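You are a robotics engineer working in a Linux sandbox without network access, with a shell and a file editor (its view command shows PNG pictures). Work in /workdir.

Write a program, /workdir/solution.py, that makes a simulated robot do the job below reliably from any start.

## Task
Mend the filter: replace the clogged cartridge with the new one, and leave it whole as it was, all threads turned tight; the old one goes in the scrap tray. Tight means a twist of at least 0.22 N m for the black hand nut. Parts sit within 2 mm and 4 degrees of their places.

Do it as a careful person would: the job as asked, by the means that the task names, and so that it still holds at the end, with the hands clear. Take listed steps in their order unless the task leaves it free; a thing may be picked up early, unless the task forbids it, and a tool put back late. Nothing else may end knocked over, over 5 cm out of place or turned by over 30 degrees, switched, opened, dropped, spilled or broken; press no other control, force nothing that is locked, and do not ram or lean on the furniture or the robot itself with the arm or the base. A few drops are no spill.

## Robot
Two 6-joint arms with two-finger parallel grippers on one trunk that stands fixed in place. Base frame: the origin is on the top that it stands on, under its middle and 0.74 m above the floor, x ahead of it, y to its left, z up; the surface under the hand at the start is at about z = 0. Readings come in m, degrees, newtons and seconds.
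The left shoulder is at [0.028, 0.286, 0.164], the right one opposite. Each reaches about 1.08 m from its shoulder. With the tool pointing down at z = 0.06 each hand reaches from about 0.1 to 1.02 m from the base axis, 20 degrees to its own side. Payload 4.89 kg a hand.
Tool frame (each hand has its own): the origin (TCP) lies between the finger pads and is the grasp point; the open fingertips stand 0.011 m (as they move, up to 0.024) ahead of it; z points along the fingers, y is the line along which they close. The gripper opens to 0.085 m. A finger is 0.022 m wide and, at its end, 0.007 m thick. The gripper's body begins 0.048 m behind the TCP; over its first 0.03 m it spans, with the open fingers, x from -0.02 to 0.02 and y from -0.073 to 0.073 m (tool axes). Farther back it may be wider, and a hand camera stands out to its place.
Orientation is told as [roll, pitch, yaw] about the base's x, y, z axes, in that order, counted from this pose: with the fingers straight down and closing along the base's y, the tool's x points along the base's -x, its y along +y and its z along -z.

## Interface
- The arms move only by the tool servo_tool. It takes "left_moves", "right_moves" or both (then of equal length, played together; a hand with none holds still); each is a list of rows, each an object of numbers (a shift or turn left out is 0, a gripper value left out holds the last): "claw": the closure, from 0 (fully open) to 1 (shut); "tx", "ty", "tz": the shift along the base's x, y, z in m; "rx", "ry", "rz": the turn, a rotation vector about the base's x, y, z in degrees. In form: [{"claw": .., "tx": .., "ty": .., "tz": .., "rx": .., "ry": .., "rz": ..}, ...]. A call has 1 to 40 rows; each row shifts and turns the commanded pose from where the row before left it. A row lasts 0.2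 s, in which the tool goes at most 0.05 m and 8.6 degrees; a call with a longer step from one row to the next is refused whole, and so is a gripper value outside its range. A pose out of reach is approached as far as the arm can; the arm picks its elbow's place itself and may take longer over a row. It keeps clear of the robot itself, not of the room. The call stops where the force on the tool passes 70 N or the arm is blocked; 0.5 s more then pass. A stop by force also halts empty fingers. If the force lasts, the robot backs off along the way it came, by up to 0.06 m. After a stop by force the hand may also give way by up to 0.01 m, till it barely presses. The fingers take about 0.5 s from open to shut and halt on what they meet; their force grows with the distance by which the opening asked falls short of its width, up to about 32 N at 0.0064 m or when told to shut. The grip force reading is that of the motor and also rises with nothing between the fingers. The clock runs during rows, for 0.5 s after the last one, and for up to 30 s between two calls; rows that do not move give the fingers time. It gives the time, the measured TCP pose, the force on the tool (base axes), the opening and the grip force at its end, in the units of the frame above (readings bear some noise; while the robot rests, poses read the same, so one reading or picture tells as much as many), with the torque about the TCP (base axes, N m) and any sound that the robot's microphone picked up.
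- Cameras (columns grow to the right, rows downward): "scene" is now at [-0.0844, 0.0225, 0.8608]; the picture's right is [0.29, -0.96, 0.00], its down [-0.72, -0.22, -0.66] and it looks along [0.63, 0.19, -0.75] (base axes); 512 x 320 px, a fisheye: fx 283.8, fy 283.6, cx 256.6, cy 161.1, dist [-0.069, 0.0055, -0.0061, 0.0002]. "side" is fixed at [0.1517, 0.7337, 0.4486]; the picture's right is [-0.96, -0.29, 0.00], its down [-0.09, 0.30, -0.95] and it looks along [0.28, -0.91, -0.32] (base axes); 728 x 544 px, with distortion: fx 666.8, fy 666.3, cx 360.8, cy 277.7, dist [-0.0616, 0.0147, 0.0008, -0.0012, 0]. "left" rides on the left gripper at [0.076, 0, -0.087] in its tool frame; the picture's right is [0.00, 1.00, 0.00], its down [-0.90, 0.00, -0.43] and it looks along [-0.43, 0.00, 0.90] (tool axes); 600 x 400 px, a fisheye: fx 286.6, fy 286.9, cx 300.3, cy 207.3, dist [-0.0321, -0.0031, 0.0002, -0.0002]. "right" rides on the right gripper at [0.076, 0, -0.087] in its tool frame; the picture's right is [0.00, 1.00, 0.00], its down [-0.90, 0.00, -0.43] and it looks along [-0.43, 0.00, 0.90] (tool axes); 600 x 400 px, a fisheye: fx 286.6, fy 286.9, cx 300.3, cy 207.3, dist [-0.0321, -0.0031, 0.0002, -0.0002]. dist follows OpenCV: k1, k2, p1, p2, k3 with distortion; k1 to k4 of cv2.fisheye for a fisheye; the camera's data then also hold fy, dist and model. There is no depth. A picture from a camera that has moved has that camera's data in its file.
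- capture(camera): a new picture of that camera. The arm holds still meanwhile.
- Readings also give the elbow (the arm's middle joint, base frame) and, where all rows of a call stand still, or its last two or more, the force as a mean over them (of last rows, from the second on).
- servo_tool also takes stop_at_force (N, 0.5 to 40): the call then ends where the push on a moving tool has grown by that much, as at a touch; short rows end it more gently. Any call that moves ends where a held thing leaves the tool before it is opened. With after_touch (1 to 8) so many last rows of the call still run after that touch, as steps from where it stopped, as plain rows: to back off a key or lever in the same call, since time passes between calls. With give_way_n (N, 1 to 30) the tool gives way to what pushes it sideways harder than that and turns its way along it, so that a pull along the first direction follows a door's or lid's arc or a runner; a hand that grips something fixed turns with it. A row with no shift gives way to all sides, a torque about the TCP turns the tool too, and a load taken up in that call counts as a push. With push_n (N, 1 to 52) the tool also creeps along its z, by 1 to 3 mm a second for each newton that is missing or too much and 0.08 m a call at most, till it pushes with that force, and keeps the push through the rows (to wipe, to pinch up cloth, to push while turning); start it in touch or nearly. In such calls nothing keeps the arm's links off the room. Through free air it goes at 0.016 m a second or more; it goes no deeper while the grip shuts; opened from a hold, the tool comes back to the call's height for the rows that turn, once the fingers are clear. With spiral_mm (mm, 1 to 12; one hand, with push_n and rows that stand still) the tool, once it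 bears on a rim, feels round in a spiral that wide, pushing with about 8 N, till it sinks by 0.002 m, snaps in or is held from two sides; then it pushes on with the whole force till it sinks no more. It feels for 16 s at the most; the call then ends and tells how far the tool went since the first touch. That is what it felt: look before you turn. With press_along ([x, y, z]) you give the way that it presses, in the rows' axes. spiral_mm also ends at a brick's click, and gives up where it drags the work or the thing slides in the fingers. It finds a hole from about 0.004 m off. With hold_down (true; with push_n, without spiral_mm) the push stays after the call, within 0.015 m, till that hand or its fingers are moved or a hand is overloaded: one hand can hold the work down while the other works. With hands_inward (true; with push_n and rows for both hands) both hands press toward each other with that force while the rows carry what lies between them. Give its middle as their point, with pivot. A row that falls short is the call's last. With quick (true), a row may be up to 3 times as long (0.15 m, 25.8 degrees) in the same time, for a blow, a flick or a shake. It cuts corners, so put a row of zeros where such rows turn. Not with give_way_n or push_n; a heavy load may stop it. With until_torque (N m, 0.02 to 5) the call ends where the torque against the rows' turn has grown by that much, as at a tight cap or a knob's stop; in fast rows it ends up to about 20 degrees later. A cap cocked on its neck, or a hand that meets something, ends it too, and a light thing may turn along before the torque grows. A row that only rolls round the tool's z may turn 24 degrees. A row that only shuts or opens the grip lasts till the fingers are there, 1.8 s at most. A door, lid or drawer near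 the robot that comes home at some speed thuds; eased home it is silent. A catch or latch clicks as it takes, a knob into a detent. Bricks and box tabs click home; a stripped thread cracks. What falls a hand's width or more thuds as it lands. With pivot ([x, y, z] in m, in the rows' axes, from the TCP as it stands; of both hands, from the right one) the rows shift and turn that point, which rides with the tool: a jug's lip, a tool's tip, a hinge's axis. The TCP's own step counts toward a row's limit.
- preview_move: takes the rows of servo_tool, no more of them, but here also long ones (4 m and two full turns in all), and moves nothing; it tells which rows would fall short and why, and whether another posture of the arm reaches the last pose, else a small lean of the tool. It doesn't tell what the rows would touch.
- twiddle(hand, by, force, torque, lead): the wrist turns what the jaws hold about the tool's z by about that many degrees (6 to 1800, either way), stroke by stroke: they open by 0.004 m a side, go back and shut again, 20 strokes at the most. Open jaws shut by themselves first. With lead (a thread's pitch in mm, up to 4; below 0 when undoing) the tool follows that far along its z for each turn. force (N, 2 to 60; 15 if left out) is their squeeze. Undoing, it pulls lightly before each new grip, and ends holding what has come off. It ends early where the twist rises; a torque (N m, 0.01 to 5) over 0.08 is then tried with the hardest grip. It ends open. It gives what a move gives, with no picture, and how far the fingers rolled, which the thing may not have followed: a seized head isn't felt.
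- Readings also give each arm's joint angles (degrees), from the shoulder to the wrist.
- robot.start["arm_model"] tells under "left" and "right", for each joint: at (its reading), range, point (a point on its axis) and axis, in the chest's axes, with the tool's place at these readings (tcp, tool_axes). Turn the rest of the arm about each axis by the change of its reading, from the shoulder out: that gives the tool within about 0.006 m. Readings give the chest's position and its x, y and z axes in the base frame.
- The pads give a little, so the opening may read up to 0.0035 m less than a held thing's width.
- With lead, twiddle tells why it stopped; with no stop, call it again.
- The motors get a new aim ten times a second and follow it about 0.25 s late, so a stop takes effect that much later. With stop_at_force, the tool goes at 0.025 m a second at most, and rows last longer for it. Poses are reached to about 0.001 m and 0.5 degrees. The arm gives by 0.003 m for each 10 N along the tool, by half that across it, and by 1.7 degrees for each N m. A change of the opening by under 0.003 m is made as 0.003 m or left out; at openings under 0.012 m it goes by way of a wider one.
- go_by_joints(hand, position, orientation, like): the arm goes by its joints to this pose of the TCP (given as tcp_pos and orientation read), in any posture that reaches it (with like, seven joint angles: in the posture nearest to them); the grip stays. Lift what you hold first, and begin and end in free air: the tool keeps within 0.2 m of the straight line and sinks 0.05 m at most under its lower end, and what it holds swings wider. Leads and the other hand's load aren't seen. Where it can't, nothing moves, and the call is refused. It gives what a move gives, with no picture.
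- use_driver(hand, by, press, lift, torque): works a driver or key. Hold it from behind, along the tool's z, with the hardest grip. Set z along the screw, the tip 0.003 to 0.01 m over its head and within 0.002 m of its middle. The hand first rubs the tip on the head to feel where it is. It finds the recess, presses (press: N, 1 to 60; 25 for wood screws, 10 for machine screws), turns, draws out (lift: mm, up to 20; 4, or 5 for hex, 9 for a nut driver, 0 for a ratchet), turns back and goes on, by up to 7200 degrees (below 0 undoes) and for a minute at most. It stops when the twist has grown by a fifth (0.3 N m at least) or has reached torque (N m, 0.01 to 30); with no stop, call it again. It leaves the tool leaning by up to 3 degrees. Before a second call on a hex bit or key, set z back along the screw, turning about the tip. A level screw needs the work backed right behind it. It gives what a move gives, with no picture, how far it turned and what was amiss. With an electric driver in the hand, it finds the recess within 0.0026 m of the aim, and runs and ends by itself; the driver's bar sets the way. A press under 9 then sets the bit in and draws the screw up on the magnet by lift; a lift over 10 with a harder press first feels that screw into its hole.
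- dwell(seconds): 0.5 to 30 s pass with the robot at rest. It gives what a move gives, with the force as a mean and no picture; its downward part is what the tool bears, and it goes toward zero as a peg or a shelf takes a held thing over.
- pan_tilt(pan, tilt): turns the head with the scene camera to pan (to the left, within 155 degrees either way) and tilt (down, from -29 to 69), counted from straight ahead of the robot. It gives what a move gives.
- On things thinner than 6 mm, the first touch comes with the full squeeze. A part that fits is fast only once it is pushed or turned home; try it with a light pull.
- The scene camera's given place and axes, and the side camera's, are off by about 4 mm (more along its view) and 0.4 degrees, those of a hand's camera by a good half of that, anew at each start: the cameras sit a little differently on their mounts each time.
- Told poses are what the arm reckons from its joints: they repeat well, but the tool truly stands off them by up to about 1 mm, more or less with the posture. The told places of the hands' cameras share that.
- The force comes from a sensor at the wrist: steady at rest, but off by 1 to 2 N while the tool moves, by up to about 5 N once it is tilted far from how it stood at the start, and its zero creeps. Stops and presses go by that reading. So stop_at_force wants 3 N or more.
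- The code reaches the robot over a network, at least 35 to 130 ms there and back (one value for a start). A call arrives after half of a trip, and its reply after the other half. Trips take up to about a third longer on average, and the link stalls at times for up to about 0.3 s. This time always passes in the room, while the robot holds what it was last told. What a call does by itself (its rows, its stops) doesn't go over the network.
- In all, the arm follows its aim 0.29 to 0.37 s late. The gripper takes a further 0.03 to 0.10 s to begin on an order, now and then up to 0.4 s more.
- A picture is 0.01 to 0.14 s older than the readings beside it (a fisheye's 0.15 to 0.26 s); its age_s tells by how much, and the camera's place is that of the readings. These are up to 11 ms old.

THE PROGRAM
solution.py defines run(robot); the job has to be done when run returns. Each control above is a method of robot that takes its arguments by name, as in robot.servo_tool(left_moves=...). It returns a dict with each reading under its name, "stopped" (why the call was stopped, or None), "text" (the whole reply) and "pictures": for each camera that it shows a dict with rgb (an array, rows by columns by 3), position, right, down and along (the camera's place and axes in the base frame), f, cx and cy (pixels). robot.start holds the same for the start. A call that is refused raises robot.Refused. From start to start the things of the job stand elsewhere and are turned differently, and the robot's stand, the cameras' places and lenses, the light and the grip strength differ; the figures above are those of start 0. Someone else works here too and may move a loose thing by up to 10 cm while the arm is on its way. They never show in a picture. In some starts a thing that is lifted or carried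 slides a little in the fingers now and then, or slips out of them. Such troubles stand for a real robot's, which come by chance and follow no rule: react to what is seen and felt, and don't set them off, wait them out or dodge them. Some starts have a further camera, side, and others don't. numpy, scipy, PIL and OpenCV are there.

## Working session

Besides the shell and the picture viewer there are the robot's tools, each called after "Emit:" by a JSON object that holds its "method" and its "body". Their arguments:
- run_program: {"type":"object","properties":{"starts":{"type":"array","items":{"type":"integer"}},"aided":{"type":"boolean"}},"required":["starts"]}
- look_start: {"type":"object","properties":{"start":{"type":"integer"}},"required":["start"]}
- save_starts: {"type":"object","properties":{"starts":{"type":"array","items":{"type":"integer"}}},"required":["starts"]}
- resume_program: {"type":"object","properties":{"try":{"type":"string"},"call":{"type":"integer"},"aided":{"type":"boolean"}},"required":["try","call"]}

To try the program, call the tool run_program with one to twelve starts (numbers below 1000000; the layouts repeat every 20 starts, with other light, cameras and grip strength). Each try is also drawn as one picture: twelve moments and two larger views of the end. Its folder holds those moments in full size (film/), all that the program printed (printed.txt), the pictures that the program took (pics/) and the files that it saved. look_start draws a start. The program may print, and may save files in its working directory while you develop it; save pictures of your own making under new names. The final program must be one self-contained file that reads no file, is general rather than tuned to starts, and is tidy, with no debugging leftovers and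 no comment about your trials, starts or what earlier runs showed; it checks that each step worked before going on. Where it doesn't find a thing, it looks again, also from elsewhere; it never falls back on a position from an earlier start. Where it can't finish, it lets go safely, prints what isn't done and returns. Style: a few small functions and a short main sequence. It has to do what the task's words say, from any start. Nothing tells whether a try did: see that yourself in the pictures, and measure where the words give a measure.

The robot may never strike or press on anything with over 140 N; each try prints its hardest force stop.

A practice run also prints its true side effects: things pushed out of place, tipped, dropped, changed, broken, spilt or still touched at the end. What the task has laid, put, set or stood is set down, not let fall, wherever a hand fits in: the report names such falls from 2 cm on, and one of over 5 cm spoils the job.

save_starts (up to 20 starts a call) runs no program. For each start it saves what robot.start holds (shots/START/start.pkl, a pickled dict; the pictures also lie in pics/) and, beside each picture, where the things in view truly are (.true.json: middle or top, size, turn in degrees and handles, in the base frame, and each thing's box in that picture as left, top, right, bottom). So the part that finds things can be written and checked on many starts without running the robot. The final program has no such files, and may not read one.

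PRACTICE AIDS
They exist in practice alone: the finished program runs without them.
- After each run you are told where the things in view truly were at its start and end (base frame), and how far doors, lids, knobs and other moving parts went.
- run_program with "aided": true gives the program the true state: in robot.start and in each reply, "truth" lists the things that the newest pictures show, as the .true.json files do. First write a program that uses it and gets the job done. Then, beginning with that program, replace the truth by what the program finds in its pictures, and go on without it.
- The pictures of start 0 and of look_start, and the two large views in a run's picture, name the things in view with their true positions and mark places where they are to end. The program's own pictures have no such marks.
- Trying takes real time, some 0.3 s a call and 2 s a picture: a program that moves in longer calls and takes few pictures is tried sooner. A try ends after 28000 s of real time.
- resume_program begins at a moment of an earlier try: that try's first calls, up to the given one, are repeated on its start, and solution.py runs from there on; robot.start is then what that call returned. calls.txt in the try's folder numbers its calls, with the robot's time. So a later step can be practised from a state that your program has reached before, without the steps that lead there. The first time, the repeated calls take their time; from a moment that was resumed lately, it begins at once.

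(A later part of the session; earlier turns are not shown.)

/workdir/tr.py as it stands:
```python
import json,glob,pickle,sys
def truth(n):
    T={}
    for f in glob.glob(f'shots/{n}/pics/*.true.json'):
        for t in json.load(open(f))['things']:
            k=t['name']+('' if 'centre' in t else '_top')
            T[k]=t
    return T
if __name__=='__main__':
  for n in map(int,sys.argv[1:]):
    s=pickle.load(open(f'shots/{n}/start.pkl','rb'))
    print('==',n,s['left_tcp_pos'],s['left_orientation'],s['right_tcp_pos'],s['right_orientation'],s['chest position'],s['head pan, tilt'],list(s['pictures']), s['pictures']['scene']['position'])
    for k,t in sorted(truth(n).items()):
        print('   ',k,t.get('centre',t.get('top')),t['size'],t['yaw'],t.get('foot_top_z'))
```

View /workdir/pics/m_scene0.png

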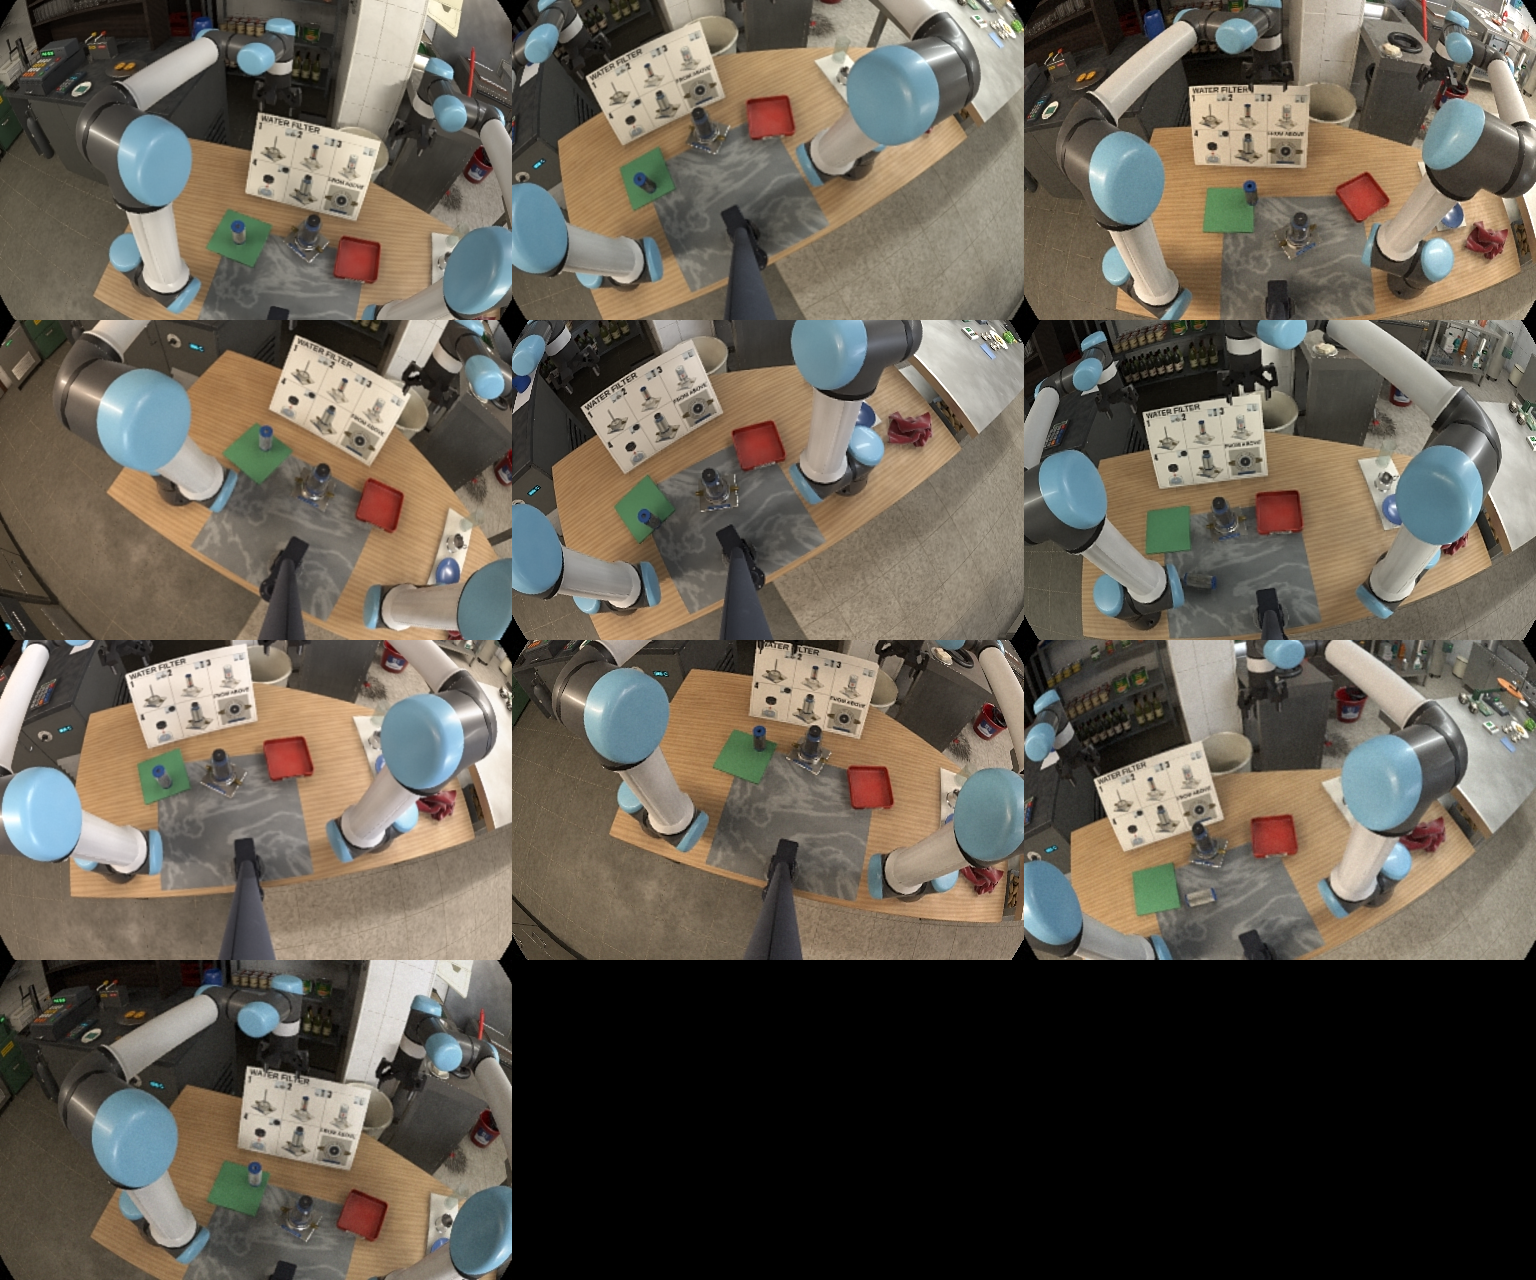

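View /workdir/pics/m_scene1.png

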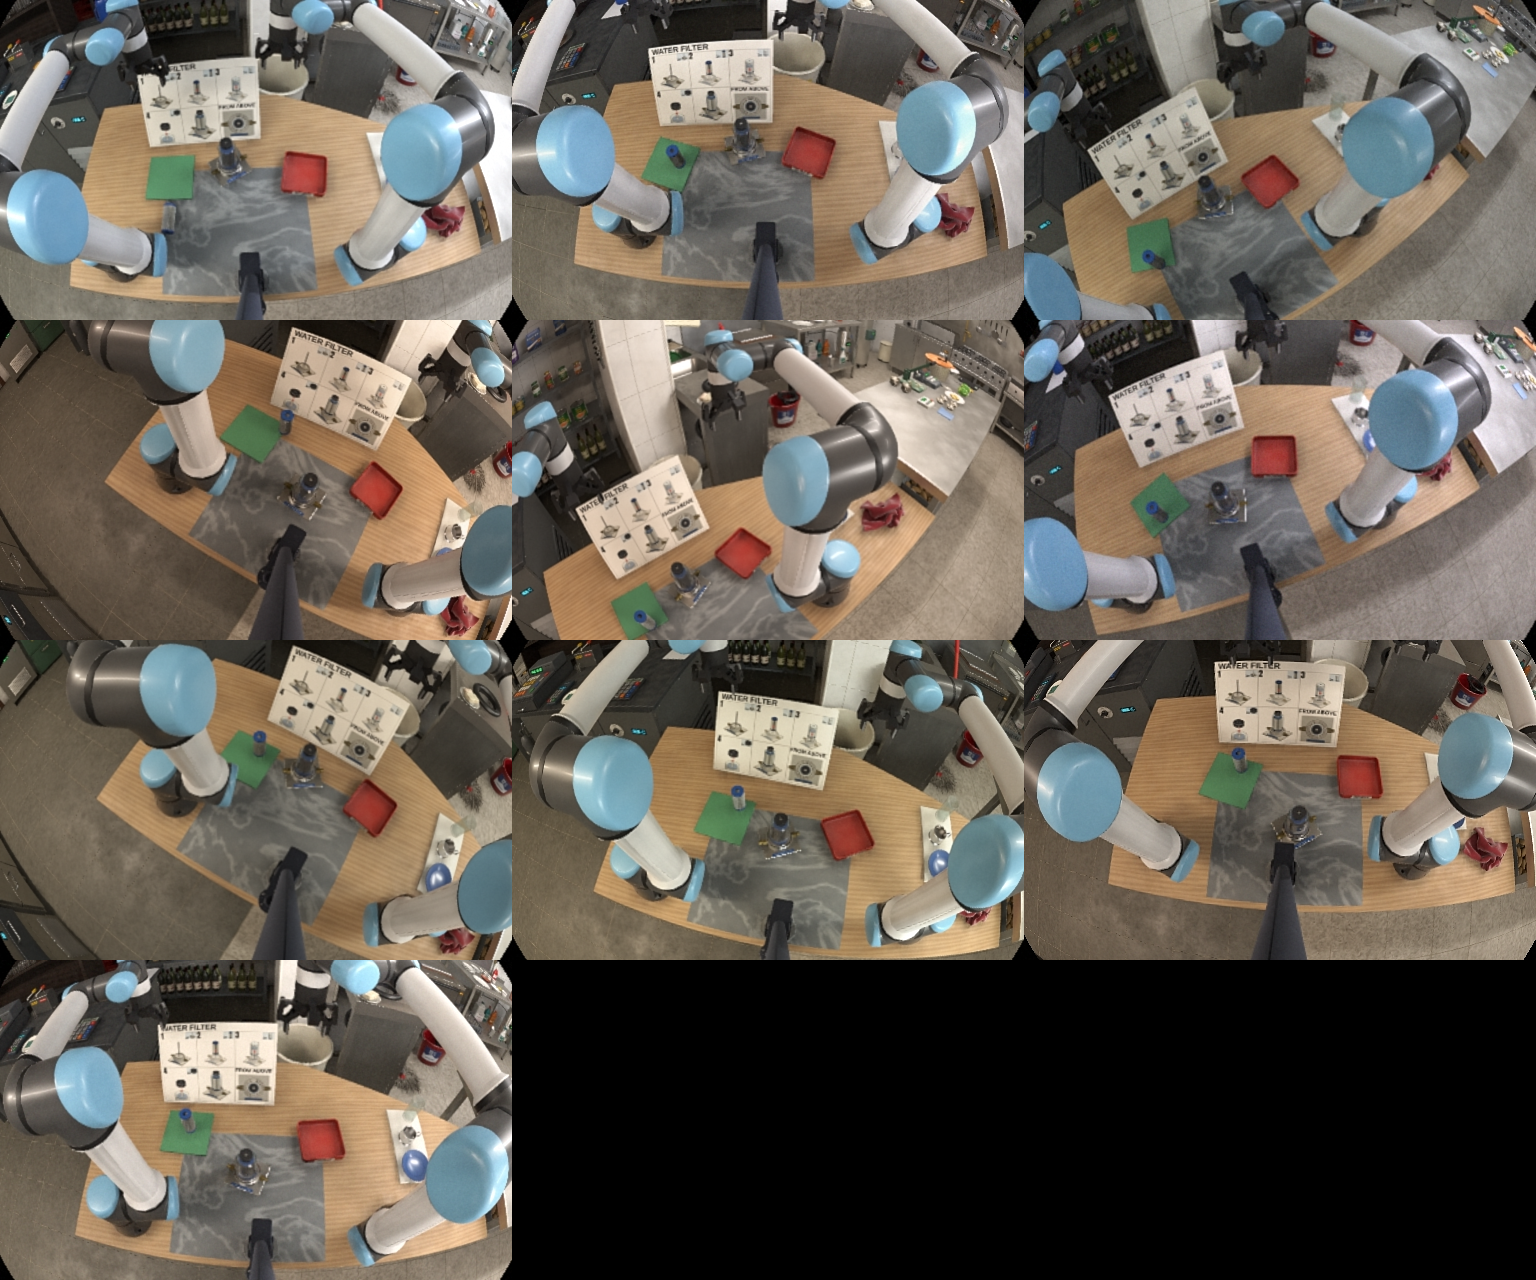

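```bash
cd /workdir; python3 -c "
from PIL import Image
im=Image.new('RGB',(728*2,544*2))
for i,n in enumerate([5,8,10,16]):
    im.paste(Image.open(f'shots/{n}/pics/000_side.png'),((i%2)*728,(i//2)*544))
im.save('pics/m_side.png')
"; for n in 5 8 10; do python3 -c "
from tr import truth
print(truth($n)['new cartridge'])"; done; python3 -c "
import pickle
for n in range(20):
    s=pickle.load(open(f'shots/{n}/start.pkl','rb'))
    print(n,[(c,p['rgb'].shape[:2],p['f'],p.get('model')) for c,p in s['pictures'].items()], s['pictures']['side']['position'], s['arm_model']['left']['point'][0],s['arm_model']['right']['point'][0])
"
```

```text
{'name': 'new cartridge', 'centre': [0.141, 0.197, 0.021], 'size': [0.042, 0.042, 0.094], 'yaw': -12.0, 'tilt': 90, 'foot_top_z': [-0.008, 0.05]}
{'name': 'new cartridge', 'centre': [0.248, 0.099, 0.021], 'size': [0.042, 0.042, 0.094], 'yaw': -4.0, 'tilt': 90, 'foot_top_z': [-0.004, 0.046], 'box': [136, -54, 212, -10]}
{'name': 'new cartridge', 'centre': [0.205, 0.255, 0.02], 'size': [0.042, 0.042, 0.094], 'yaw': -91.0, 'tilt': 90, 'foot_top_z': [-0.009, 0.05], 'box': [269, -82, 306, -23]}
0 [('scene', (320, 512), 283.8, 'fisheye'), ('right', (400, 600), 286.6, 'fisheye'), ('left', (400, 600), 286.6, 'fisheye'), ('side', (544, 728), 666.8, 'radial')] [0.1517 0.7337 0.4486] [0.06, 0.42, 0.0] [0.06, -0.42, 0.0]
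1 [('scene', (320, 512), 283.8, 'fisheye'), ('right', (400, 600), 286.6, 'fisheye'), ('left', (400, 600), 286.6, 'fisheye'), ('side', (544, 728), 676.1, 'radial')] [0.1411 0.755  0.3408] [0.06, 0.42, 0.0] [0.06, -0.42, 0.0]
2 [('scene', (320, 512), 283.8, 'fisheye'), ('right', (400, 600), 286.6, 'fisheye'), ('left', (400, 600), 286.6, 'fisheye'), ('side', (544, 728), 695.4, 'radial')] [-0.0152  1.101   0.4657] [0.06, 0.42, 0.0] [0.06, -0.42, 0.0]
3 [('scene', (320, 512), 283.8, 'fisheye'), ('right', (400, 600), 286.6, 'fisheye'), ('left', (400, 600), 286.6, 'fisheye'), ('side', (544, 728), 695.4, 'radial')] [-0.236  -1.0459  0.5401] [0.06, 0.42, 0.0] [0.06, -0.42, 0.0]
4 [('scene', (320, 512), 283.8, 'fisheye'), ('right', (400, 600), 286.6, 'fisheye'), ('left', (400, 600), 286.6, 'fisheye'), ('side', (544, 728), 624.4, 'radial')] [-0.0616  0.6887  0.5602] [0.06, 0.42, 0.0] [0.06, -0.42, 0.0]
5 [('scene', (320, 512), 283.8, 'fisheye'), ('right', (400, 600), 286.6, 'fisheye'), ('left', (400, 600), 286.6, 'fisheye'), ('side', (544, 728), 695.4, 'radial')] [0.1616 0.899  0.484 ] [0.06, 0.42, 0.0] [0.06, -0.42, 0.0]
6 [('scene', (320, 512), 283.8, 'fisheye'), ('right', (400, 600), 286.6, 'fisheye'), ('left', (400, 600), 286.6, 'fisheye'), ('side', (544, 728), 668.8, 'radial')] [0.0653 0.7345 0.4913] [0.06, 0.42, 0.0] [0.06, -0.42, 0.0]
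7 [('scene', (320, 512), 283.8, 'fisheye'), ('right', (400, 600), 286.6, 'fisheye'), ('left', (400, 600), 286.6, 'fisheye'), ('side', (544, 728), 695.4, 'radial')] [-0.5055 -1.3225  0.6128] [0.06, 0.42, 0.0] [0.06, -0.42, 0.0]
8 [('scene', (320, 512), 283.8, 'fisheye'), ('right', (400, 600), 286.6, 'fisheye'), ('left', (400, 600), 286.6, 'fisheye'), ('side', (544, 728), 640.9, 'radial')] [ 0.0266 -0.8296  0.3678] [0.06, 0.42, 0.0] [0.06, -0.42, 0.0]
9 [('scene', (320, 512), 283.8, 'fisheye'), ('right', (400, 600), 286.6, 'fisheye'), ('left', (400, 600), 286.6, 'fisheye'), ('side', (544, 728), 695.4, 'radial')] [-0.0666 -1.0307  0.6773] [0.06, 0.42, 0.0] [0.06, -0.42, 0.0]
10 [('scene', (320, 512), 283.8, 'fisheye'), ('right', (400, 600), 286.6, 'fisheye'), ('left', (400, 600), 286.6, 'fisheye'), ('side', (544, 728), 616.0, 'radial')] [0.1608 0.8272 0.404 ] [0.06, 0.42, 0.0] [0.06, -0.42, 0.0]
11 [('scene', (320, 512), 283.8, 'fisheye'), ('right', (400, 600), 286.6, 'fisheye'), ('left', (400, 600), 286.6, 'fisheye'), ('side', (544, 728), 695.4, 'radial')] [-0.0401 -1.4803  0.5514] [0.06, 0.42, 0.0] [0.06, -0.42, 0.0]
12 [('scene', (320, 512), 283.8, 'fisheye'), ('right', (400, 600), 286.6, 'fisheye'), ('left', (400, 600), 286.6, 'fisheye'), ('side', (544, 728), 673.5, 'radial')] [0.0448 0.7445 0.3628] [0.06, 0.42, 0.0] [0.06, -0.42, 0.0]
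13 [('scene', (320, 512), 283.8, 'fisheye'), ('right', (400, 600), 286.6, 'fisheye'), ('left', (400, 600), 286.6, 'fisheye'), ('side', (544, 728), 695.4, 'radial')] [ 0.7846 -1.0807  0.4595] [0.06, 0.42, 0.0] [0.06, -0.42, 0.0]
14 [('scene', (320, 512), 283.8, 'fisheye'), ('right', (400, 600), 286.6, 'fisheye'), ('left', (400, 600), 286.6, 'fisheye'), ('side', (544, 728), 695.4, 'radial')] [-0.0174  0.6744  0.3851] [0.06, 0.42, 0.0] [0.06, -0.42, 0.0]
15 [('scene', (320, 512), 283.8, 'fisheye'), ('right', (400, 600), 286.6, 'fisheye'), ('left', (400, 600), 286.6, 'fisheye'), ('side', (544, 728), 604.8, 'radial')] [-0.0525 -0.7433  0.4969] [0.06, 0.42, 0.0] [0.06, -0.42, 0.0]
16 [('scene', (320, 512), 283.8, 'fisheye'), ('right', (400, 600), 286.6, 'fisheye'), ('left', (400, 600), 286.6, 'fisheye'), ('side', (544, 728), 695.4, 'radial')] [ 1.0481 -1.3209  0.5377] [0.06, 0.42, 0.0] [0.06, -0.42, 0.0]
17 [('scene', (320, 512), 283.8, 'fisheye'), ('right', (400, 600), 286.6, 'fisheye'), ('left', (400, 600), 286.6, 'fisheye'), ('side', (544, 728), 695.4, 'radial')] [-0.1571  1.0736  0.5614] [0.06, 0.42, 0.0] [0.06, -0.42, 0.0]
18 [('scene', (320, 512), 283.8, 'fisheye'), ('right', (400, 600), 286.6, 'fisheye'), ('left', (400, 600), 286.6, 'fisheye'), ('side', (544, 728), 695.4, 'radial')] [ 0.401  -1.3066  0.4194] [0.06, 0.42, 0.0] [0.06, -0.42, 0.0]
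19 [('scene', (320, 512), 283.8, 'fisheye'), ('right', (400, 600), 286.6, 'fisheye'), ('left', (400, 600), 286.6, 'fisheye'), ('side', (544, 728), 588.8, 'radial')] [0.1123 0.93   0.3877] [0.06, 0.42, 0.0] [0.06, -0.42, 0.0]
```

View /workdir/pics/m_side.png

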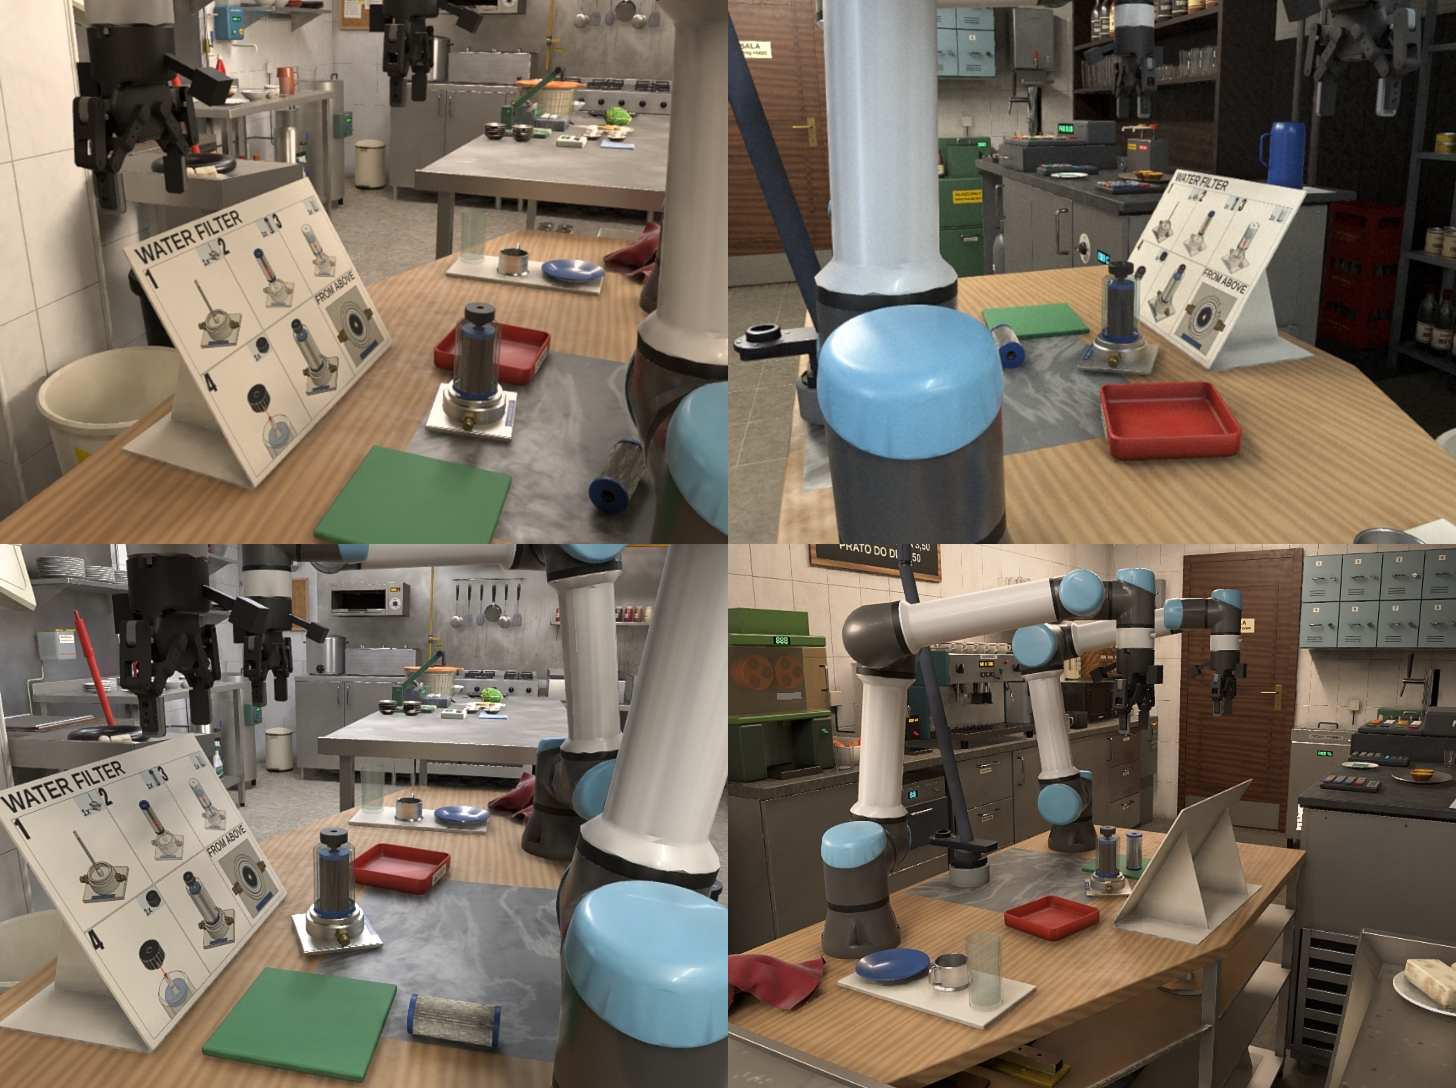

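```bash
cd /workdir; mkdir -p dev; cat > dev/base.py <<'E'
import numpy as np, cv2, pickle
from scipy.spatial.transform import Rotation as Rot
DOWN = np.diag([-1.0, 1.0, -1.0])
def yawed(yaw, pitch=0):
    return Rot.from_euler('yz', [pitch, yaw], degrees=True).as_matrix() @ DOWN
class Arm:
    def __init__(s, robot, name, st):
        s.robot, s.name, s.st = robot, name, st
    def note(s, r):
        s.st.update(r); return r
    def __getitem__(s, k): return np.array(s.st[f'{s.name}_{k}'])
    @property
    def pos(s): return s['tcp_pos']
    @property
    def rot(s): return Rot.from_euler('xyz', s['orientation'], degrees=True).as_matrix() @ DOWN
    def rows(s, rows, **kw):
        return s.note(s.robot.servo_tool(**{s.name + '_moves': rows}, **kw))
    def move(s, pos, rot=None, claw=None, step=0.04, **kw):
        d = np.array(pos) - s.pos
        w = np.zeros(3) if rot is None else Rot.from_matrix(rot @ s.rot.T).as_rotvec(degrees=True)
        n = int(max(1, np.ceil(np.linalg.norm(d) / step), np.ceil(np.linalg.norm(w) / 8)))
        row = dict(zip(('tx', 'ty', 'tz', 'rx', 'ry', 'rz'), map(float, np.r_[d, w] / n)))
        if claw is not None: row['claw'] = claw
        while n > 0:
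            r = s.rows([row] * min(n, 40), **kw); n -= 40
            if r['stopped']: print('STOPPED', r['stopped']); break
        return r
    def show(s, tag):
        print(tag, 't', s.st['clock'], 'pos', s.pos, 'ori', s['orientation'], 'F', s['contact_force'], 'T', s['ft_torque'], 'w', s['width'], 'g', s['grasp_force'], 'stop', s.st['stopped'])
    def extra(s):
        print('   TEXT:', ' | '.join(l for l in s.st['text'].split('\n') if not l.startswith(('left_', 'right_', 'chest', 'head pan', 'clock'))))
    def pic(s, tag, cam=None):
        cam = cam or s.name
        r = s.robot.capture(camera=cam)
        p = r['pictures'][cam]
        pickle.dump(dict(pic=p, pos=s.pos, rot=s.rot, truth=r.get('truth'), width=s['width']), open(f'{tag}.pkl', 'wb'))
        return p
def true(r, name):
    for t in r['truth']['things'] if isinstance(r['truth'], dict) else r['truth']:
        if t['name'] == name and 'centre' in t: return t
E
cat > dev/e1.py <<'E'
def run(robot):
    st = dict(robot.start)
    print(robot.start['truth'])
    R, L = Arm(robot, 'right', st), Arm(robot, 'left', st)
    c = np.array(true(robot.start, 'black hand nut')['centre'])
    r = robot.pan_tilt(pan=0, tilt=65); print(r.keys(), r['pictures'].keys())
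    R.move([c[0], c[1], 0.33]); R.show('over'); R.extra(); print(st['pictures'].keys())
    R.pic('a0')
    R.move([c[0], c[1], 0.20]); R.show('low'); R.pic('a1')
    R.move([c[0], c[1], 0.20], yawed(90)); R.show('low'); R.pic('a2')
    R.move([c[0], c[1], 0.20], yawed(0))
    R.move([c[0], c[1], 0.20], yawed(-90)); R.show('low'); R.pic('a3')
    R.move([c[0], c[1], 0.20], yawed(0))
    R.move([c[0], c[1], 0.160]); R.show('at'); R.pic('a4')
    R.rows([{'claw': 1}]); R.show('shut'); R.extra(); R.pic('a5'); R.pic('a5s', 'side')
    for i in range(4):
        R.note(robot.twiddle(hand='right', by=-720, force=25, torque=1.0, lead=-1.5)); R.show('tw'); R.extra()
        R.pic(f'b{i}', 'side')
        if R['grasp_force'] > 3: break
    R.pic('c0')
    R.move(R.pos + [0, 0, 0.04], stop_at_force=10); R.show('lift'); R.extra(); R.pic('c1'); R.pic('c1s', 'side')
E
cat dev/base.py dev/e1.py > solution.py
```

```text
(no output)
```

Emit:
{"method": "run_program", "body": {"starts": [0], "aided": true}}

```text
start 0: the program ran to its end; ended at 233 s after 28 calls; force stops 0; side effects: filter nut is still touched; picture: runs/002_start0/film.png
truly, at the start (base frame, m): water filter head middle [0.34, -0.03, 0.076], turned -120.0 degrees; new cartridge middle [0.286, 0.186, 0.057], turned -109.0 degrees; clear filter bell middle [0.34, -0.03, 0.083], turned -120.0 degrees; black hand nut middle [0.34, -0.03, 0.144], turned -120.0 degrees; clogged cartridge middle [0.34, -0.03, 0.079], turned -120.0 degrees; scrap tray top [0.304, -0.216, 0.003], turned -91.0 degrees; water filter leaflet middle [0.565, 0.012, 0.133], turned -92.0 degrees; scrap tray middle [0.304, -0.216, 0.015], turned -91.0 degrees; small green board middle [0.297, 0.189, 0.005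], turned -97.0 degrees
truly, at the end (base frame, m): water filter head middle [0.34, -0.03, 0.076], turned -120.0 degrees; new cartridge middle [0.286, 0.186, 0.057], turned -109.0 degrees; clear filter bell middle [0.34, -0.03, 0.083], turned -120.0 degrees; black hand nut middle [0.34, -0.03, 0.197], turned 68.0 degrees; clogged cartridge middle [0.34, -0.03, 0.079], turned -120.0 degrees; scrap tray top [0.304, -0.216, 0.003], turned -91.0 degrees; water filter leaflet middle [0.565, 0.012, 0.133], turned -92.0 degrees; scrap tray middle [0.304, -0.216, 0.015], turned -91.0 degrees; small green board middle [0.297, 0.189, 0.005], turned -97.0 degrees
ame': 'small green board', 'centre': [0.297, 0.189, 0.005], 'size': [0.17, 0.17, 0.01], 'yaw': -97.0, 'tilt': 0, 'foot_top_z': [0.0, 0.01]}]
dict_keys(['stopped', 'text', 'clock', 'left_tcp_pos', 'left_orientation', 'left_contact_force', 'left_ft_torque', 'left_width', 'left_grasp_force', 'left_joint angles', 'left_elbow', 'right_tcp_pos', 'right_orientation', 'right_contact_force', 'right_ft_torque', 'right_width', 'right_grasp_force', 'right_joint angles', 'right_elbow', 'chest position', 'chest axes', 'head pan, tilt', 'truth', 'pictures']) dict_keys([])
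over t 3.7 pos [ 0.3401 -0.0307  0.3295] ori [-0.1 -0.1  0. ] F [-0.2 -0.3 -0.4] T [ 0.04 -0.05  0.  ] w 0.0851 g 0.1 stop None
   TEXT: right joints allow a turn about the tool's z of: [130.0, -210.0]
dict_keys([])
low t 5.4 pos [ 0.3404 -0.0296  0.1996] ori [0. 0. 0.] F [-0.4  0.1 -0.5] T [-0.01 -0.07  0.01] w 0.0851 g 0.1 stop None
low t 8.7 pos [ 0.3403 -0.0296  0.2   ] ori [ 0.1 -0.1 89.9] F [ 0.   0.1 -0.6] T [-0.01 -0.01  0.01] w 0.0851 g 0.1 stop None
low t 15.2 pos [ 0.3406 -0.0295  0.2002] ori [  0.1   0.2 -90.1] F [-0.3 -0.4 -0.6] T [ 0.06 -0.04  0.  ] w 0.0851 g 0.0 stop None
at t 19.5 pos [ 0.3402 -0.0305  0.1598] ori [-0.2  0.  -0.1] F [-0.1 -0.1 -0.2] T [ 0.01 -0.02  0.  ] w 0.0851 g 0.1 stop None
shut t 21.6 pos [ 0.3402 -0.0303  0.1599] ori [-0.1  0.  -0.1] F [ 0.9  1.1 -0.2] T [-0.18  0.05  0.14] w 0.038 g 31.3 stop None
   TEXT: right joints allow a turn about the tool's z of: [130.0, -210.0]
tw t 79.2 pos [ 0.3396 -0.0303  0.1625] ori [  0.2   0.3 180. ] F [-0.1  0.1 -0.5] T [-0.03 -0.02  0.  ] w 0.0554 g 0.1 stop None
   TEXT: fingers rolled: -720.0 | strokes: 5
tw t 144.4 pos [ 0.3399 -0.0305  0.1656] ori [ -0.8   0.5 179.6] F [-0.2 -0.5 -1.2] T [ 0.07 -0.03  0.01] w 0.0554 g 0.0 stop None
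   TEXT: fingers rolled: -720.0 | strokes: 5
tw t 211.8 pos [ 0.3402 -0.0302  0.1679] ori [  0.   -0.3 178.9] F [-0.1  0.1 -0.3] T [-0.03 -0.03  0.  ] w 0.0564 g 0.0 stop None
   TEXT: fingers rolled: -720.0 | strokes: 5
tw t 230.3 pos [ 0.3403 -0.03    0.173 ] ori [   0.    -0.3 -171.1] F [-0.3 -0.2 -1.9] T [ 0.01 -0.04 -0.01] w 0.038 g 31.8 stop it has come off its thread and is still held
   TEXT: fingers rolled: -190.0 | strokes: 2 | stopped: it has come off its thread and is still held
lift t 232.9 pos [ 0.34   -0.0303  0.2134] ori [   0.    -0.3 -171.1] F [-0.8  0.3 -1.5] T [-0.05 -0.12 -0.01] w 0.038 g 32.1 stop None
   TEXT: right joints allow a turn about the tool's z of: [320.0, -20.0]
```

```bash
cd /workdir; ls runs/002_start0 runs/002_start0/pics; cat runs/002_start0/calls.txt | cut -c1-150 | head -40; cat > dev/mont.py <<'E'
import sys, pickle, numpy as np, cv2
from PIL import Image
# usage: mont.py out cols scale file[:x0,y0,x1,y1] ...
out, cols, sc = sys.argv[1], int(sys.argv[2]), float(sys.argv[3])
ims=[]
for a in sys.argv[4:]:
    f,_,b=a.partition(':')
    im = pickle.load(open(f,'rb'))['pic']['rgb'] if f.endswith('pkl') else np.array(Image.open(f).convert('RGB'))
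    if b:
        x0,y0,x1,y1=map(int,b.split(',')); im=im[y0:y1,x0:x1]
    ims.append(cv2.resize(im,None,fx=sc,fy=sc,interpolation=cv2.INTER_CUBIC if sc>=1 else cv2.INTER_AREA))
h=max(i.shape[0] for i in ims); w=max(i.shape[1] for i in ims)
M=np.zeros((h*((len(ims)+cols-1)//cols),w*cols,3),np.uint8)
for k,i in enumerate(ims): M[(k//cols)*h:(k//cols)*h+i.shape[0],(k%cols)*w:(k%cols)*w+i.shape[1]]=i
Image.fromarray(M).save(out)
E
d=runs/002_start0; python3 dev/mont.py pics/m.png 2 1.2 $d/a0.pkl $d/a1.pkl $d/a5.pkl $d/c1.pkl; python3 dev/mont.py pics/m2.png 3 3 $d/a5s.pkl:310,200,470,440 $d/b2.pkl:310,200,470,440 $d/c1s.pkl:310,200,470,440
```

```text
runs/002_start0:
a0.pkl
a1.pkl
a2.pkl
a3.pkl
a4.pkl
a5.pkl
a5s.pkl
b0.pkl
b1.pkl
b2.pkl
b3.pkl
c0.pkl
c1.pkl
c1s.pkl
calls.txt
film
film.png
pics
printed.txt
solution.py

runs/002_start0/pics:
000_left.json
000_left.png
000_right.json
000_right.png
000_scene.json
000_scene.png
000_side.json
000_side.png
003_right.json
003_right.png
006_right.json
006_right.png
008_right.json
008_right.png
012_right.json
012_right.png
016_right.json
016_right.png
018_right.json
018_right.png
019_side.json
019_side.png
022_side.json
022_side.png
025_side.json
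025_side.png
028_side.json
028_side.png
031_side.json
031_side.png
032_right.json
032_right.png
034_right.json
034_right.png
035_side.json
035_side.png
1 1.3 s pan_tilt
2 3.7 s servo_tool
3 3.8 s capture
4 5.4 s servo_tool
5 5.5 s capture
6 8.7 s servo_tool
7 8.8 s capture
8 12.0 s servo_tool
9 15.2 s servo_tool
10 15.3 s capture
11 18.5 s servo_tool
12 19.5 s servo_tool
13 19.6 s capture
14 21.6 s servo_tool
15 21.8 s capture
16 21.9 s capture
17 79.2 s twiddle
18 79.3 s capture
19 144.4 s twiddle
20 144.5 s capture
21 211.8 s twiddle
22 211.9 s capture
23 230.3 s twiddle
24 230.4 s capture
25 230.5 s capture
26 232.9 s servo_tool
27 233.0 s capture
28 233.1 s capture
```

View /workdir/pics/m.png

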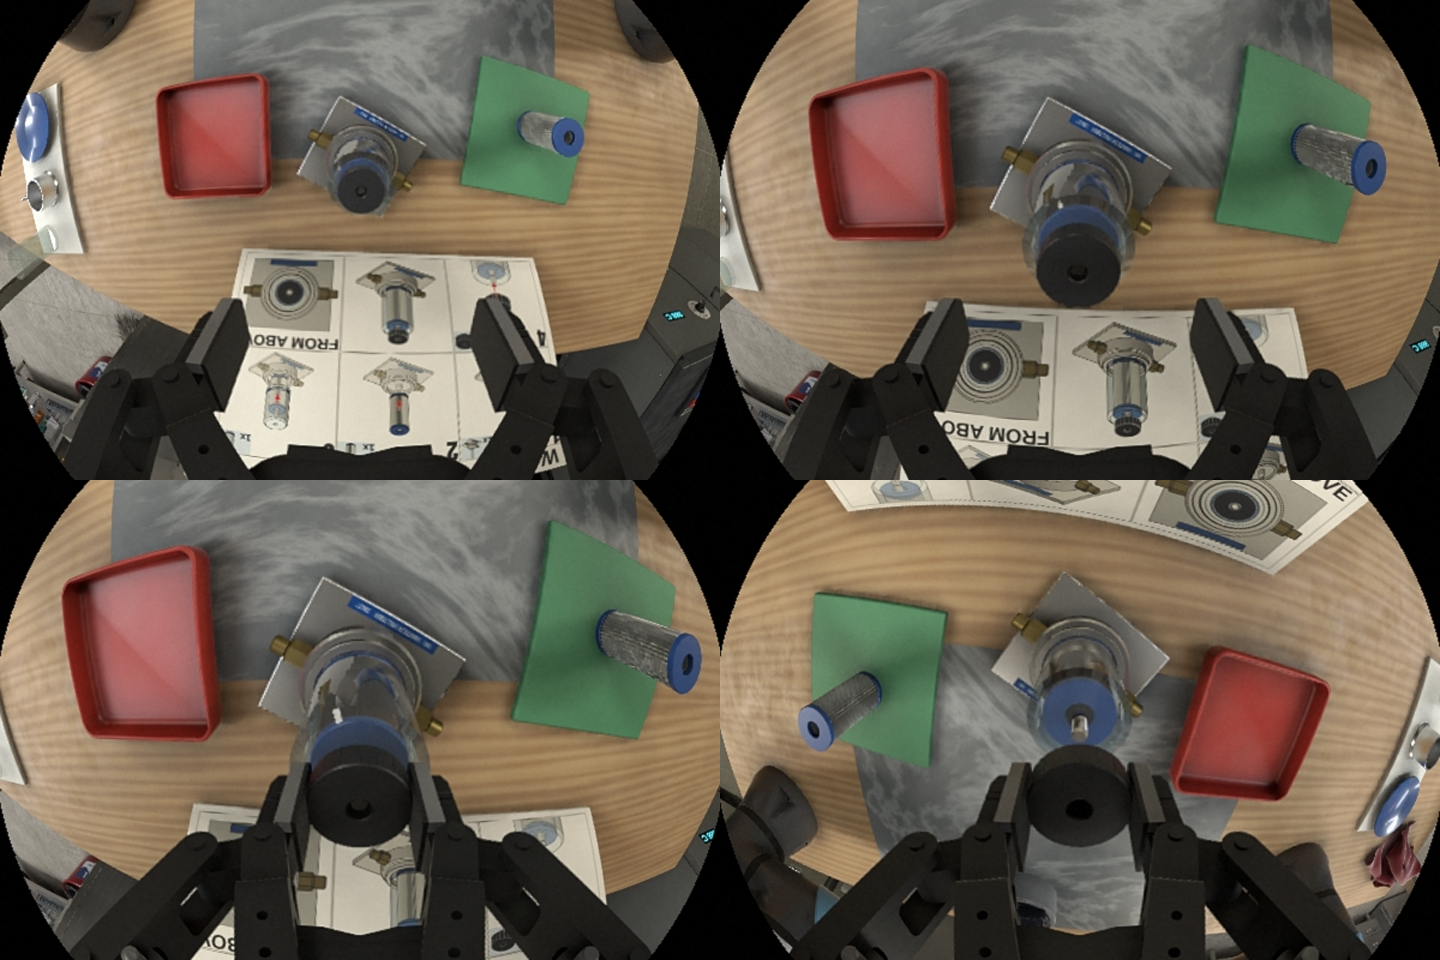

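View /workdir/pics/m2.png

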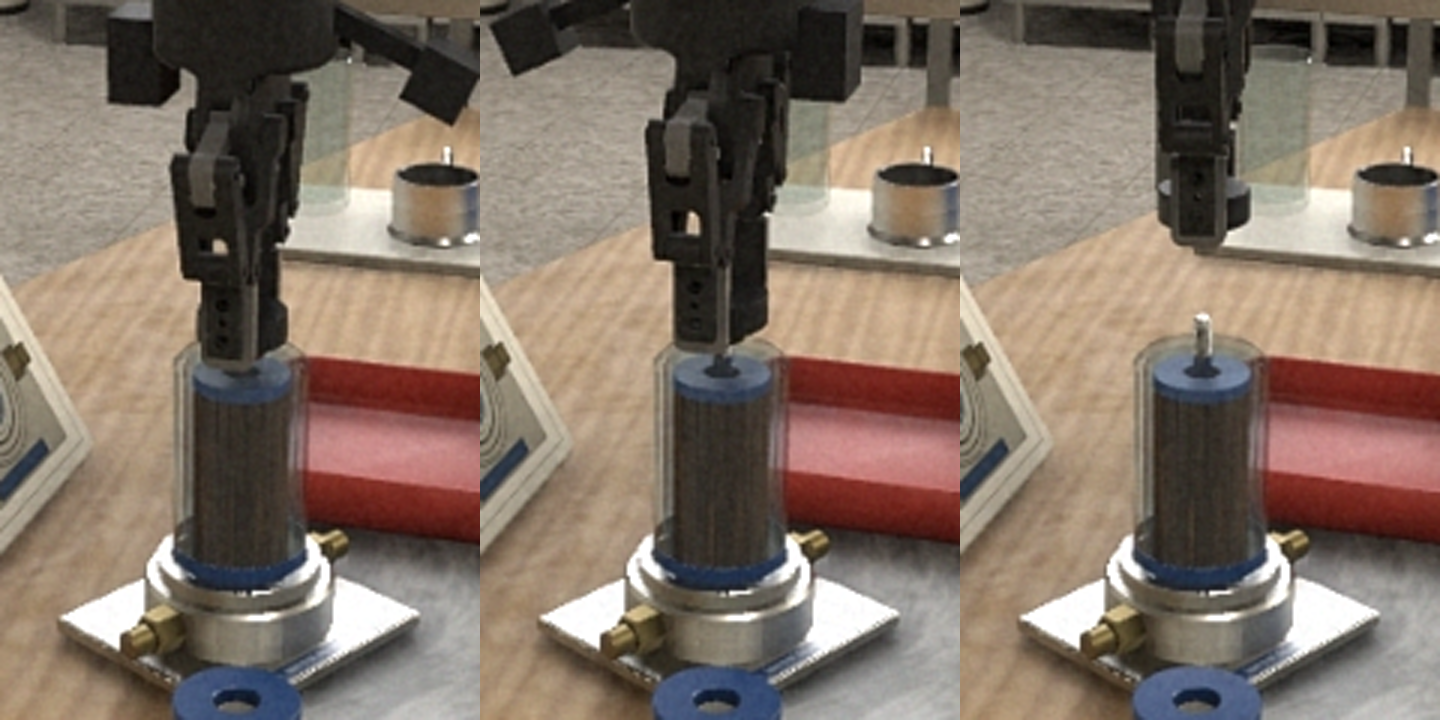

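```bash
cd /workdir; cat > dev/e2.py <<'E'
def run(robot):
    st = dict(robot.start)
    R, L = Arm(robot, 'right', st), Arm(robot, 'left', st)
    c = np.array([0.3402, -0.0302])
    def tr(*names):
        r = robot.capture(camera='scene')
        print('   TRUE', [(n, (true(r, n) or {}).get('centre'), (true(r, n) or {}).get('tilt')) for n in names])
    R.move([c[0], c[1], 0.25], yawed(-90)); R.move([0.2, -0.12, 0.25], yawed(0))
    R.move([0.2, -0.12, 0.05]); R.pic('n0'); R.pic('n0s', 'side')
    R.move([0.2, -0.12, 0.015], stop_at_force=4, step=0.002); R.show('nut down'); R.extra()
    R.rows([{'claw': 0.3}]); R.show('open'); R.move([0.2, -0.12, 0.08], claw=0); R.pic('n1')
    R.move([0.14, -0.12, 0.05]); R.pic('n2'); R.pic('n2s', 'side')
    R.move([0.2, -0.12, 0.2]); R.move([*c, 0.2]); R.pic('bell0')
    R.move([*c, 0.125]); R.pic('bell1')
    R.rows([{'claw': 0.37}]); R.show('bell grip'); R.pic('bell2')
    R.move([*c, 0.14], stop_at_force=30); R.show('bell lift'); R.extra()
    R.move([*c, 0.26]); R.show('bell lift'); R.extra(); R.pic('bell3'); R.pic('bell3s', 'side')
    R.move([0.19, 0.02, 0.26]); R.move([0.19, 0.02, 0.105])
    R.move([0.19, 0.02, 0.08], stop_at_force=4, step=0.002); R.show('bell down'); R.extra()
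    R.rows([{'claw': 0}]); R.move([0.19, 0.02, 0.17]); R.pic('bell4'); R.move([0.19, 0.02, 0.22]); R.pic('bell5')
    R.move([*c, 0.22]); R.move([*c, 0.18]); R.pic('old0'); R.move([*c, 0.125]); R.pic('old1')
    R.rows([{'claw': 0.55}]); R.show('old grip'); R.pic('old2')
    R.move([*c, 0.14], stop_at_force=30); R.show('old lift'); R.extra()
    R.move([*c, 0.26]); R.show('old lift'); R.pic('old3'); R.pic('old3s', 'side')
    R.move([0.304, -0.216, 0.26]); R.move([0.304, -0.216, 0.11])
    R.move([0.304, -0.216, 0.08], stop_at_force=4, step=0.002); R.show('old down'); R.extra()
    R.rows([{'claw': 0}]); R.move([0.304, -0.216, 0.2])
    R.move([c[0] + 0.05, c[1], 0.2]); R.pic('head0'); R.move([c[0], c[1], 0.2]); R.move([c[0], c[1], 0.13]); R.pic('head1')
    R.move([c[0], c[1], 0.2]); R.move([c[0] + 0.02, 0.01, 0.25], yawed(0, -25)); R.pic('leaf')
    R.move([0.286, 0.186, 0.25], yawed(0)); R.move([0.286, 0.186, 0.15]); R.pic('new0');  R.move([0.286, 0.186, 0.103]); R.pic('new1')
    R.rows([{'claw': 0.55}]); R.show('new grip'); R.pic('new2')
    R.move([0.286, 0.186, 0.26]); R.move([*c, 0.26]); R.pic('new3'); R.pic('sc', 'scene')
E
cat dev/base.py dev/e2.py > solution.py
```

```text
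(no output)
```

Emit:
{"method": "resume_program", "body": {"try": "runs/002_start0", "call": 26, "aided": true}}

```text
start 0: the program ran to its end; ended at 304 s after 69 calls; force stops 0; side effects: filter new is still touched; filter old was dropped, not set down; picture: runs/003_start0/film.png
truly, at the start (base frame, m): water filter head middle [0.34, -0.03, 0.076], turned -120.0 degrees; new cartridge middle [0.286, 0.186, 0.057], turned -109.0 degrees; clear filter bell middle [0.34, -0.03, 0.083], turned -120.0 degrees; black hand nut middle [0.34, -0.03, 0.144], turned -120.0 degrees; clogged cartridge middle [0.34, -0.03, 0.079], turned -120.0 degrees; scrap tray top [0.304, -0.216, 0.003], turned -91.0 degrees; water filter leaflet middle [0.565, 0.012, 0.133], turned -92.0 degrees; scrap tray middle [0.304, -0.216, 0.015], turned -91.0 degrees; small green board middle [0.297, 0.189, 0.005], turned -97.0 degrees
truly, at the end (base frame, m): water filter head middle [0.34, -0.03, 0.076], turned -120.0 degrees; new cartridge middle [0.341, -0.031, 0.213], turned -109.0 degrees; clear filter bell middle [0.19, 0.02, 0.051], turned -119.0 degrees; black hand nut middle [0.2, -0.12, 0.011], turned 93.0 degrees; clogged cartridge middle [0.321, -0.129, 0.044], turned -145.0 degrees; scrap tray top [0.31, -0.22, 0.003], turned -92.0 degrees; water filter leaflet middle [0.565, 0.012, 0.133], turned -92.0 degrees; scrap tray middle [0.31, -0.22, 0.015], turned -92.0 degrees; small green board middle [0.297, 0.189, 0.005], turned -97.0 degrees
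got
   TEXT: right joints allow a turn about the tool's z of: [340.0, 0.0] | stopped in row 14 (right hand): the force on the tool changed by as much as was asked; the commanded pose now lies on the row's line, as far along as the tool got
open t 242.6 pos [ 0.2003 -0.1202  0.0267] ori [   0.    -0.3 -146.5] F [-0.2 -0.4 -0.9] T [ 0.03 -0.04  0.01] w 0.0597 g 0.1 stop None
bell grip t 251.6 pos [ 0.3401 -0.0303  0.1255] ori [   0.4   -0.2 -146.5] F [-0.5 -0.3 -0.4] T [ 0.04 -0.06  0.02] w 0.0578 g 18.5 stop None
bell lift t 253.1 pos [ 0.34   -0.0304  0.14  ] ori [   0.4   -0.2 -146.5] F [ 0.3  0.1 -2. ] T [-0.04  0.04  0.  ] w 0.0578 g 18.4 stop None
   TEXT: right joints allow a turn about the tool's z of: [350.0, 0.0]
bell lift t 254.7 pos [ 0.3401 -0.0303  0.2597] ori [   0.4   -0.3 -146.5] F [-0.7 -0.4 -2.2] T [ 0.05 -0.11 -0.01] w 0.0578 g 18.8 stop None
   TEXT: right joints allow a turn about the tool's z of: [350.0, 0.0]
STOPPED stopped in row 8 (right hand): the force on the tool changed by as much as was asked; the commanded pose now lies on the row's line, as far along as the tool got
bell down t 260.3 pos [0.1901 0.0204 0.0935] ori [   0.4   -0.2 -146.5] F [ 0.  -0.3 -0.2] T [ 0.03 -0.01  0.01] w 0.0578 g 18.5 stop stopped in row 8 (right hand): the force on the tool changed by as much as was asked; the commanded pose now lies on the row's line, as far along as the tool got
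   TEXT: right joints allow a turn about the tool's z of: [330.0, -10.0] | stopped in row 8 (right hand): the force on the tool changed by as much as was asked; the commanded pose now lies on the row's line, as far along as the tool got
old grip t 270.0 pos [ 0.3403 -0.0298  0.1255] ori [   0.4   -0.2 -146.5] F [-0.7  0.3  0.1] T [-0.06 -0.07  0.01] w 0.0419 g 18.1 stop None
old lift t 271.5 pos [ 0.34   -0.0304  0.1402] ori [   0.4   -0.2 -146.5] F [-0.2 -0.2 -2.3] T [ 0.   -0.04 -0.01] w 0.0419 g 18.1 stop None
   TEXT: right joints allow a turn about the tool's z of: [350.0, 0.0]
old lift t 272.9 pos [ 0.3395 -0.0307  0.2593] ori [   0.4   -0.3 -146.5] F [-0.1  0.3 -2.1] T [-0.05 -0.03 -0.01] w 0.0419 g 19.0 stop None
old down t 285.2 pos [ 0.3212 -0.0824  0.209 ] ori [ 1.900e+00 -1.000e-01 -1.494e+02] F [-0.4  0.2 -1.3] T [-0.03 -0.07  0.  ] w 0.0419 g 18.4 stop None
   TEXT: right joints allow a turn about the tool's z of: [350.0, 0.0]
new grip t 299.7 pos [0.286  0.1863 0.1049] ori [   3.5   -0.8 -144.2] F [0.1 0.4 1.7] T [ 0.    0.12 -0.01] w 0.0419 g 17.1 stop None
```

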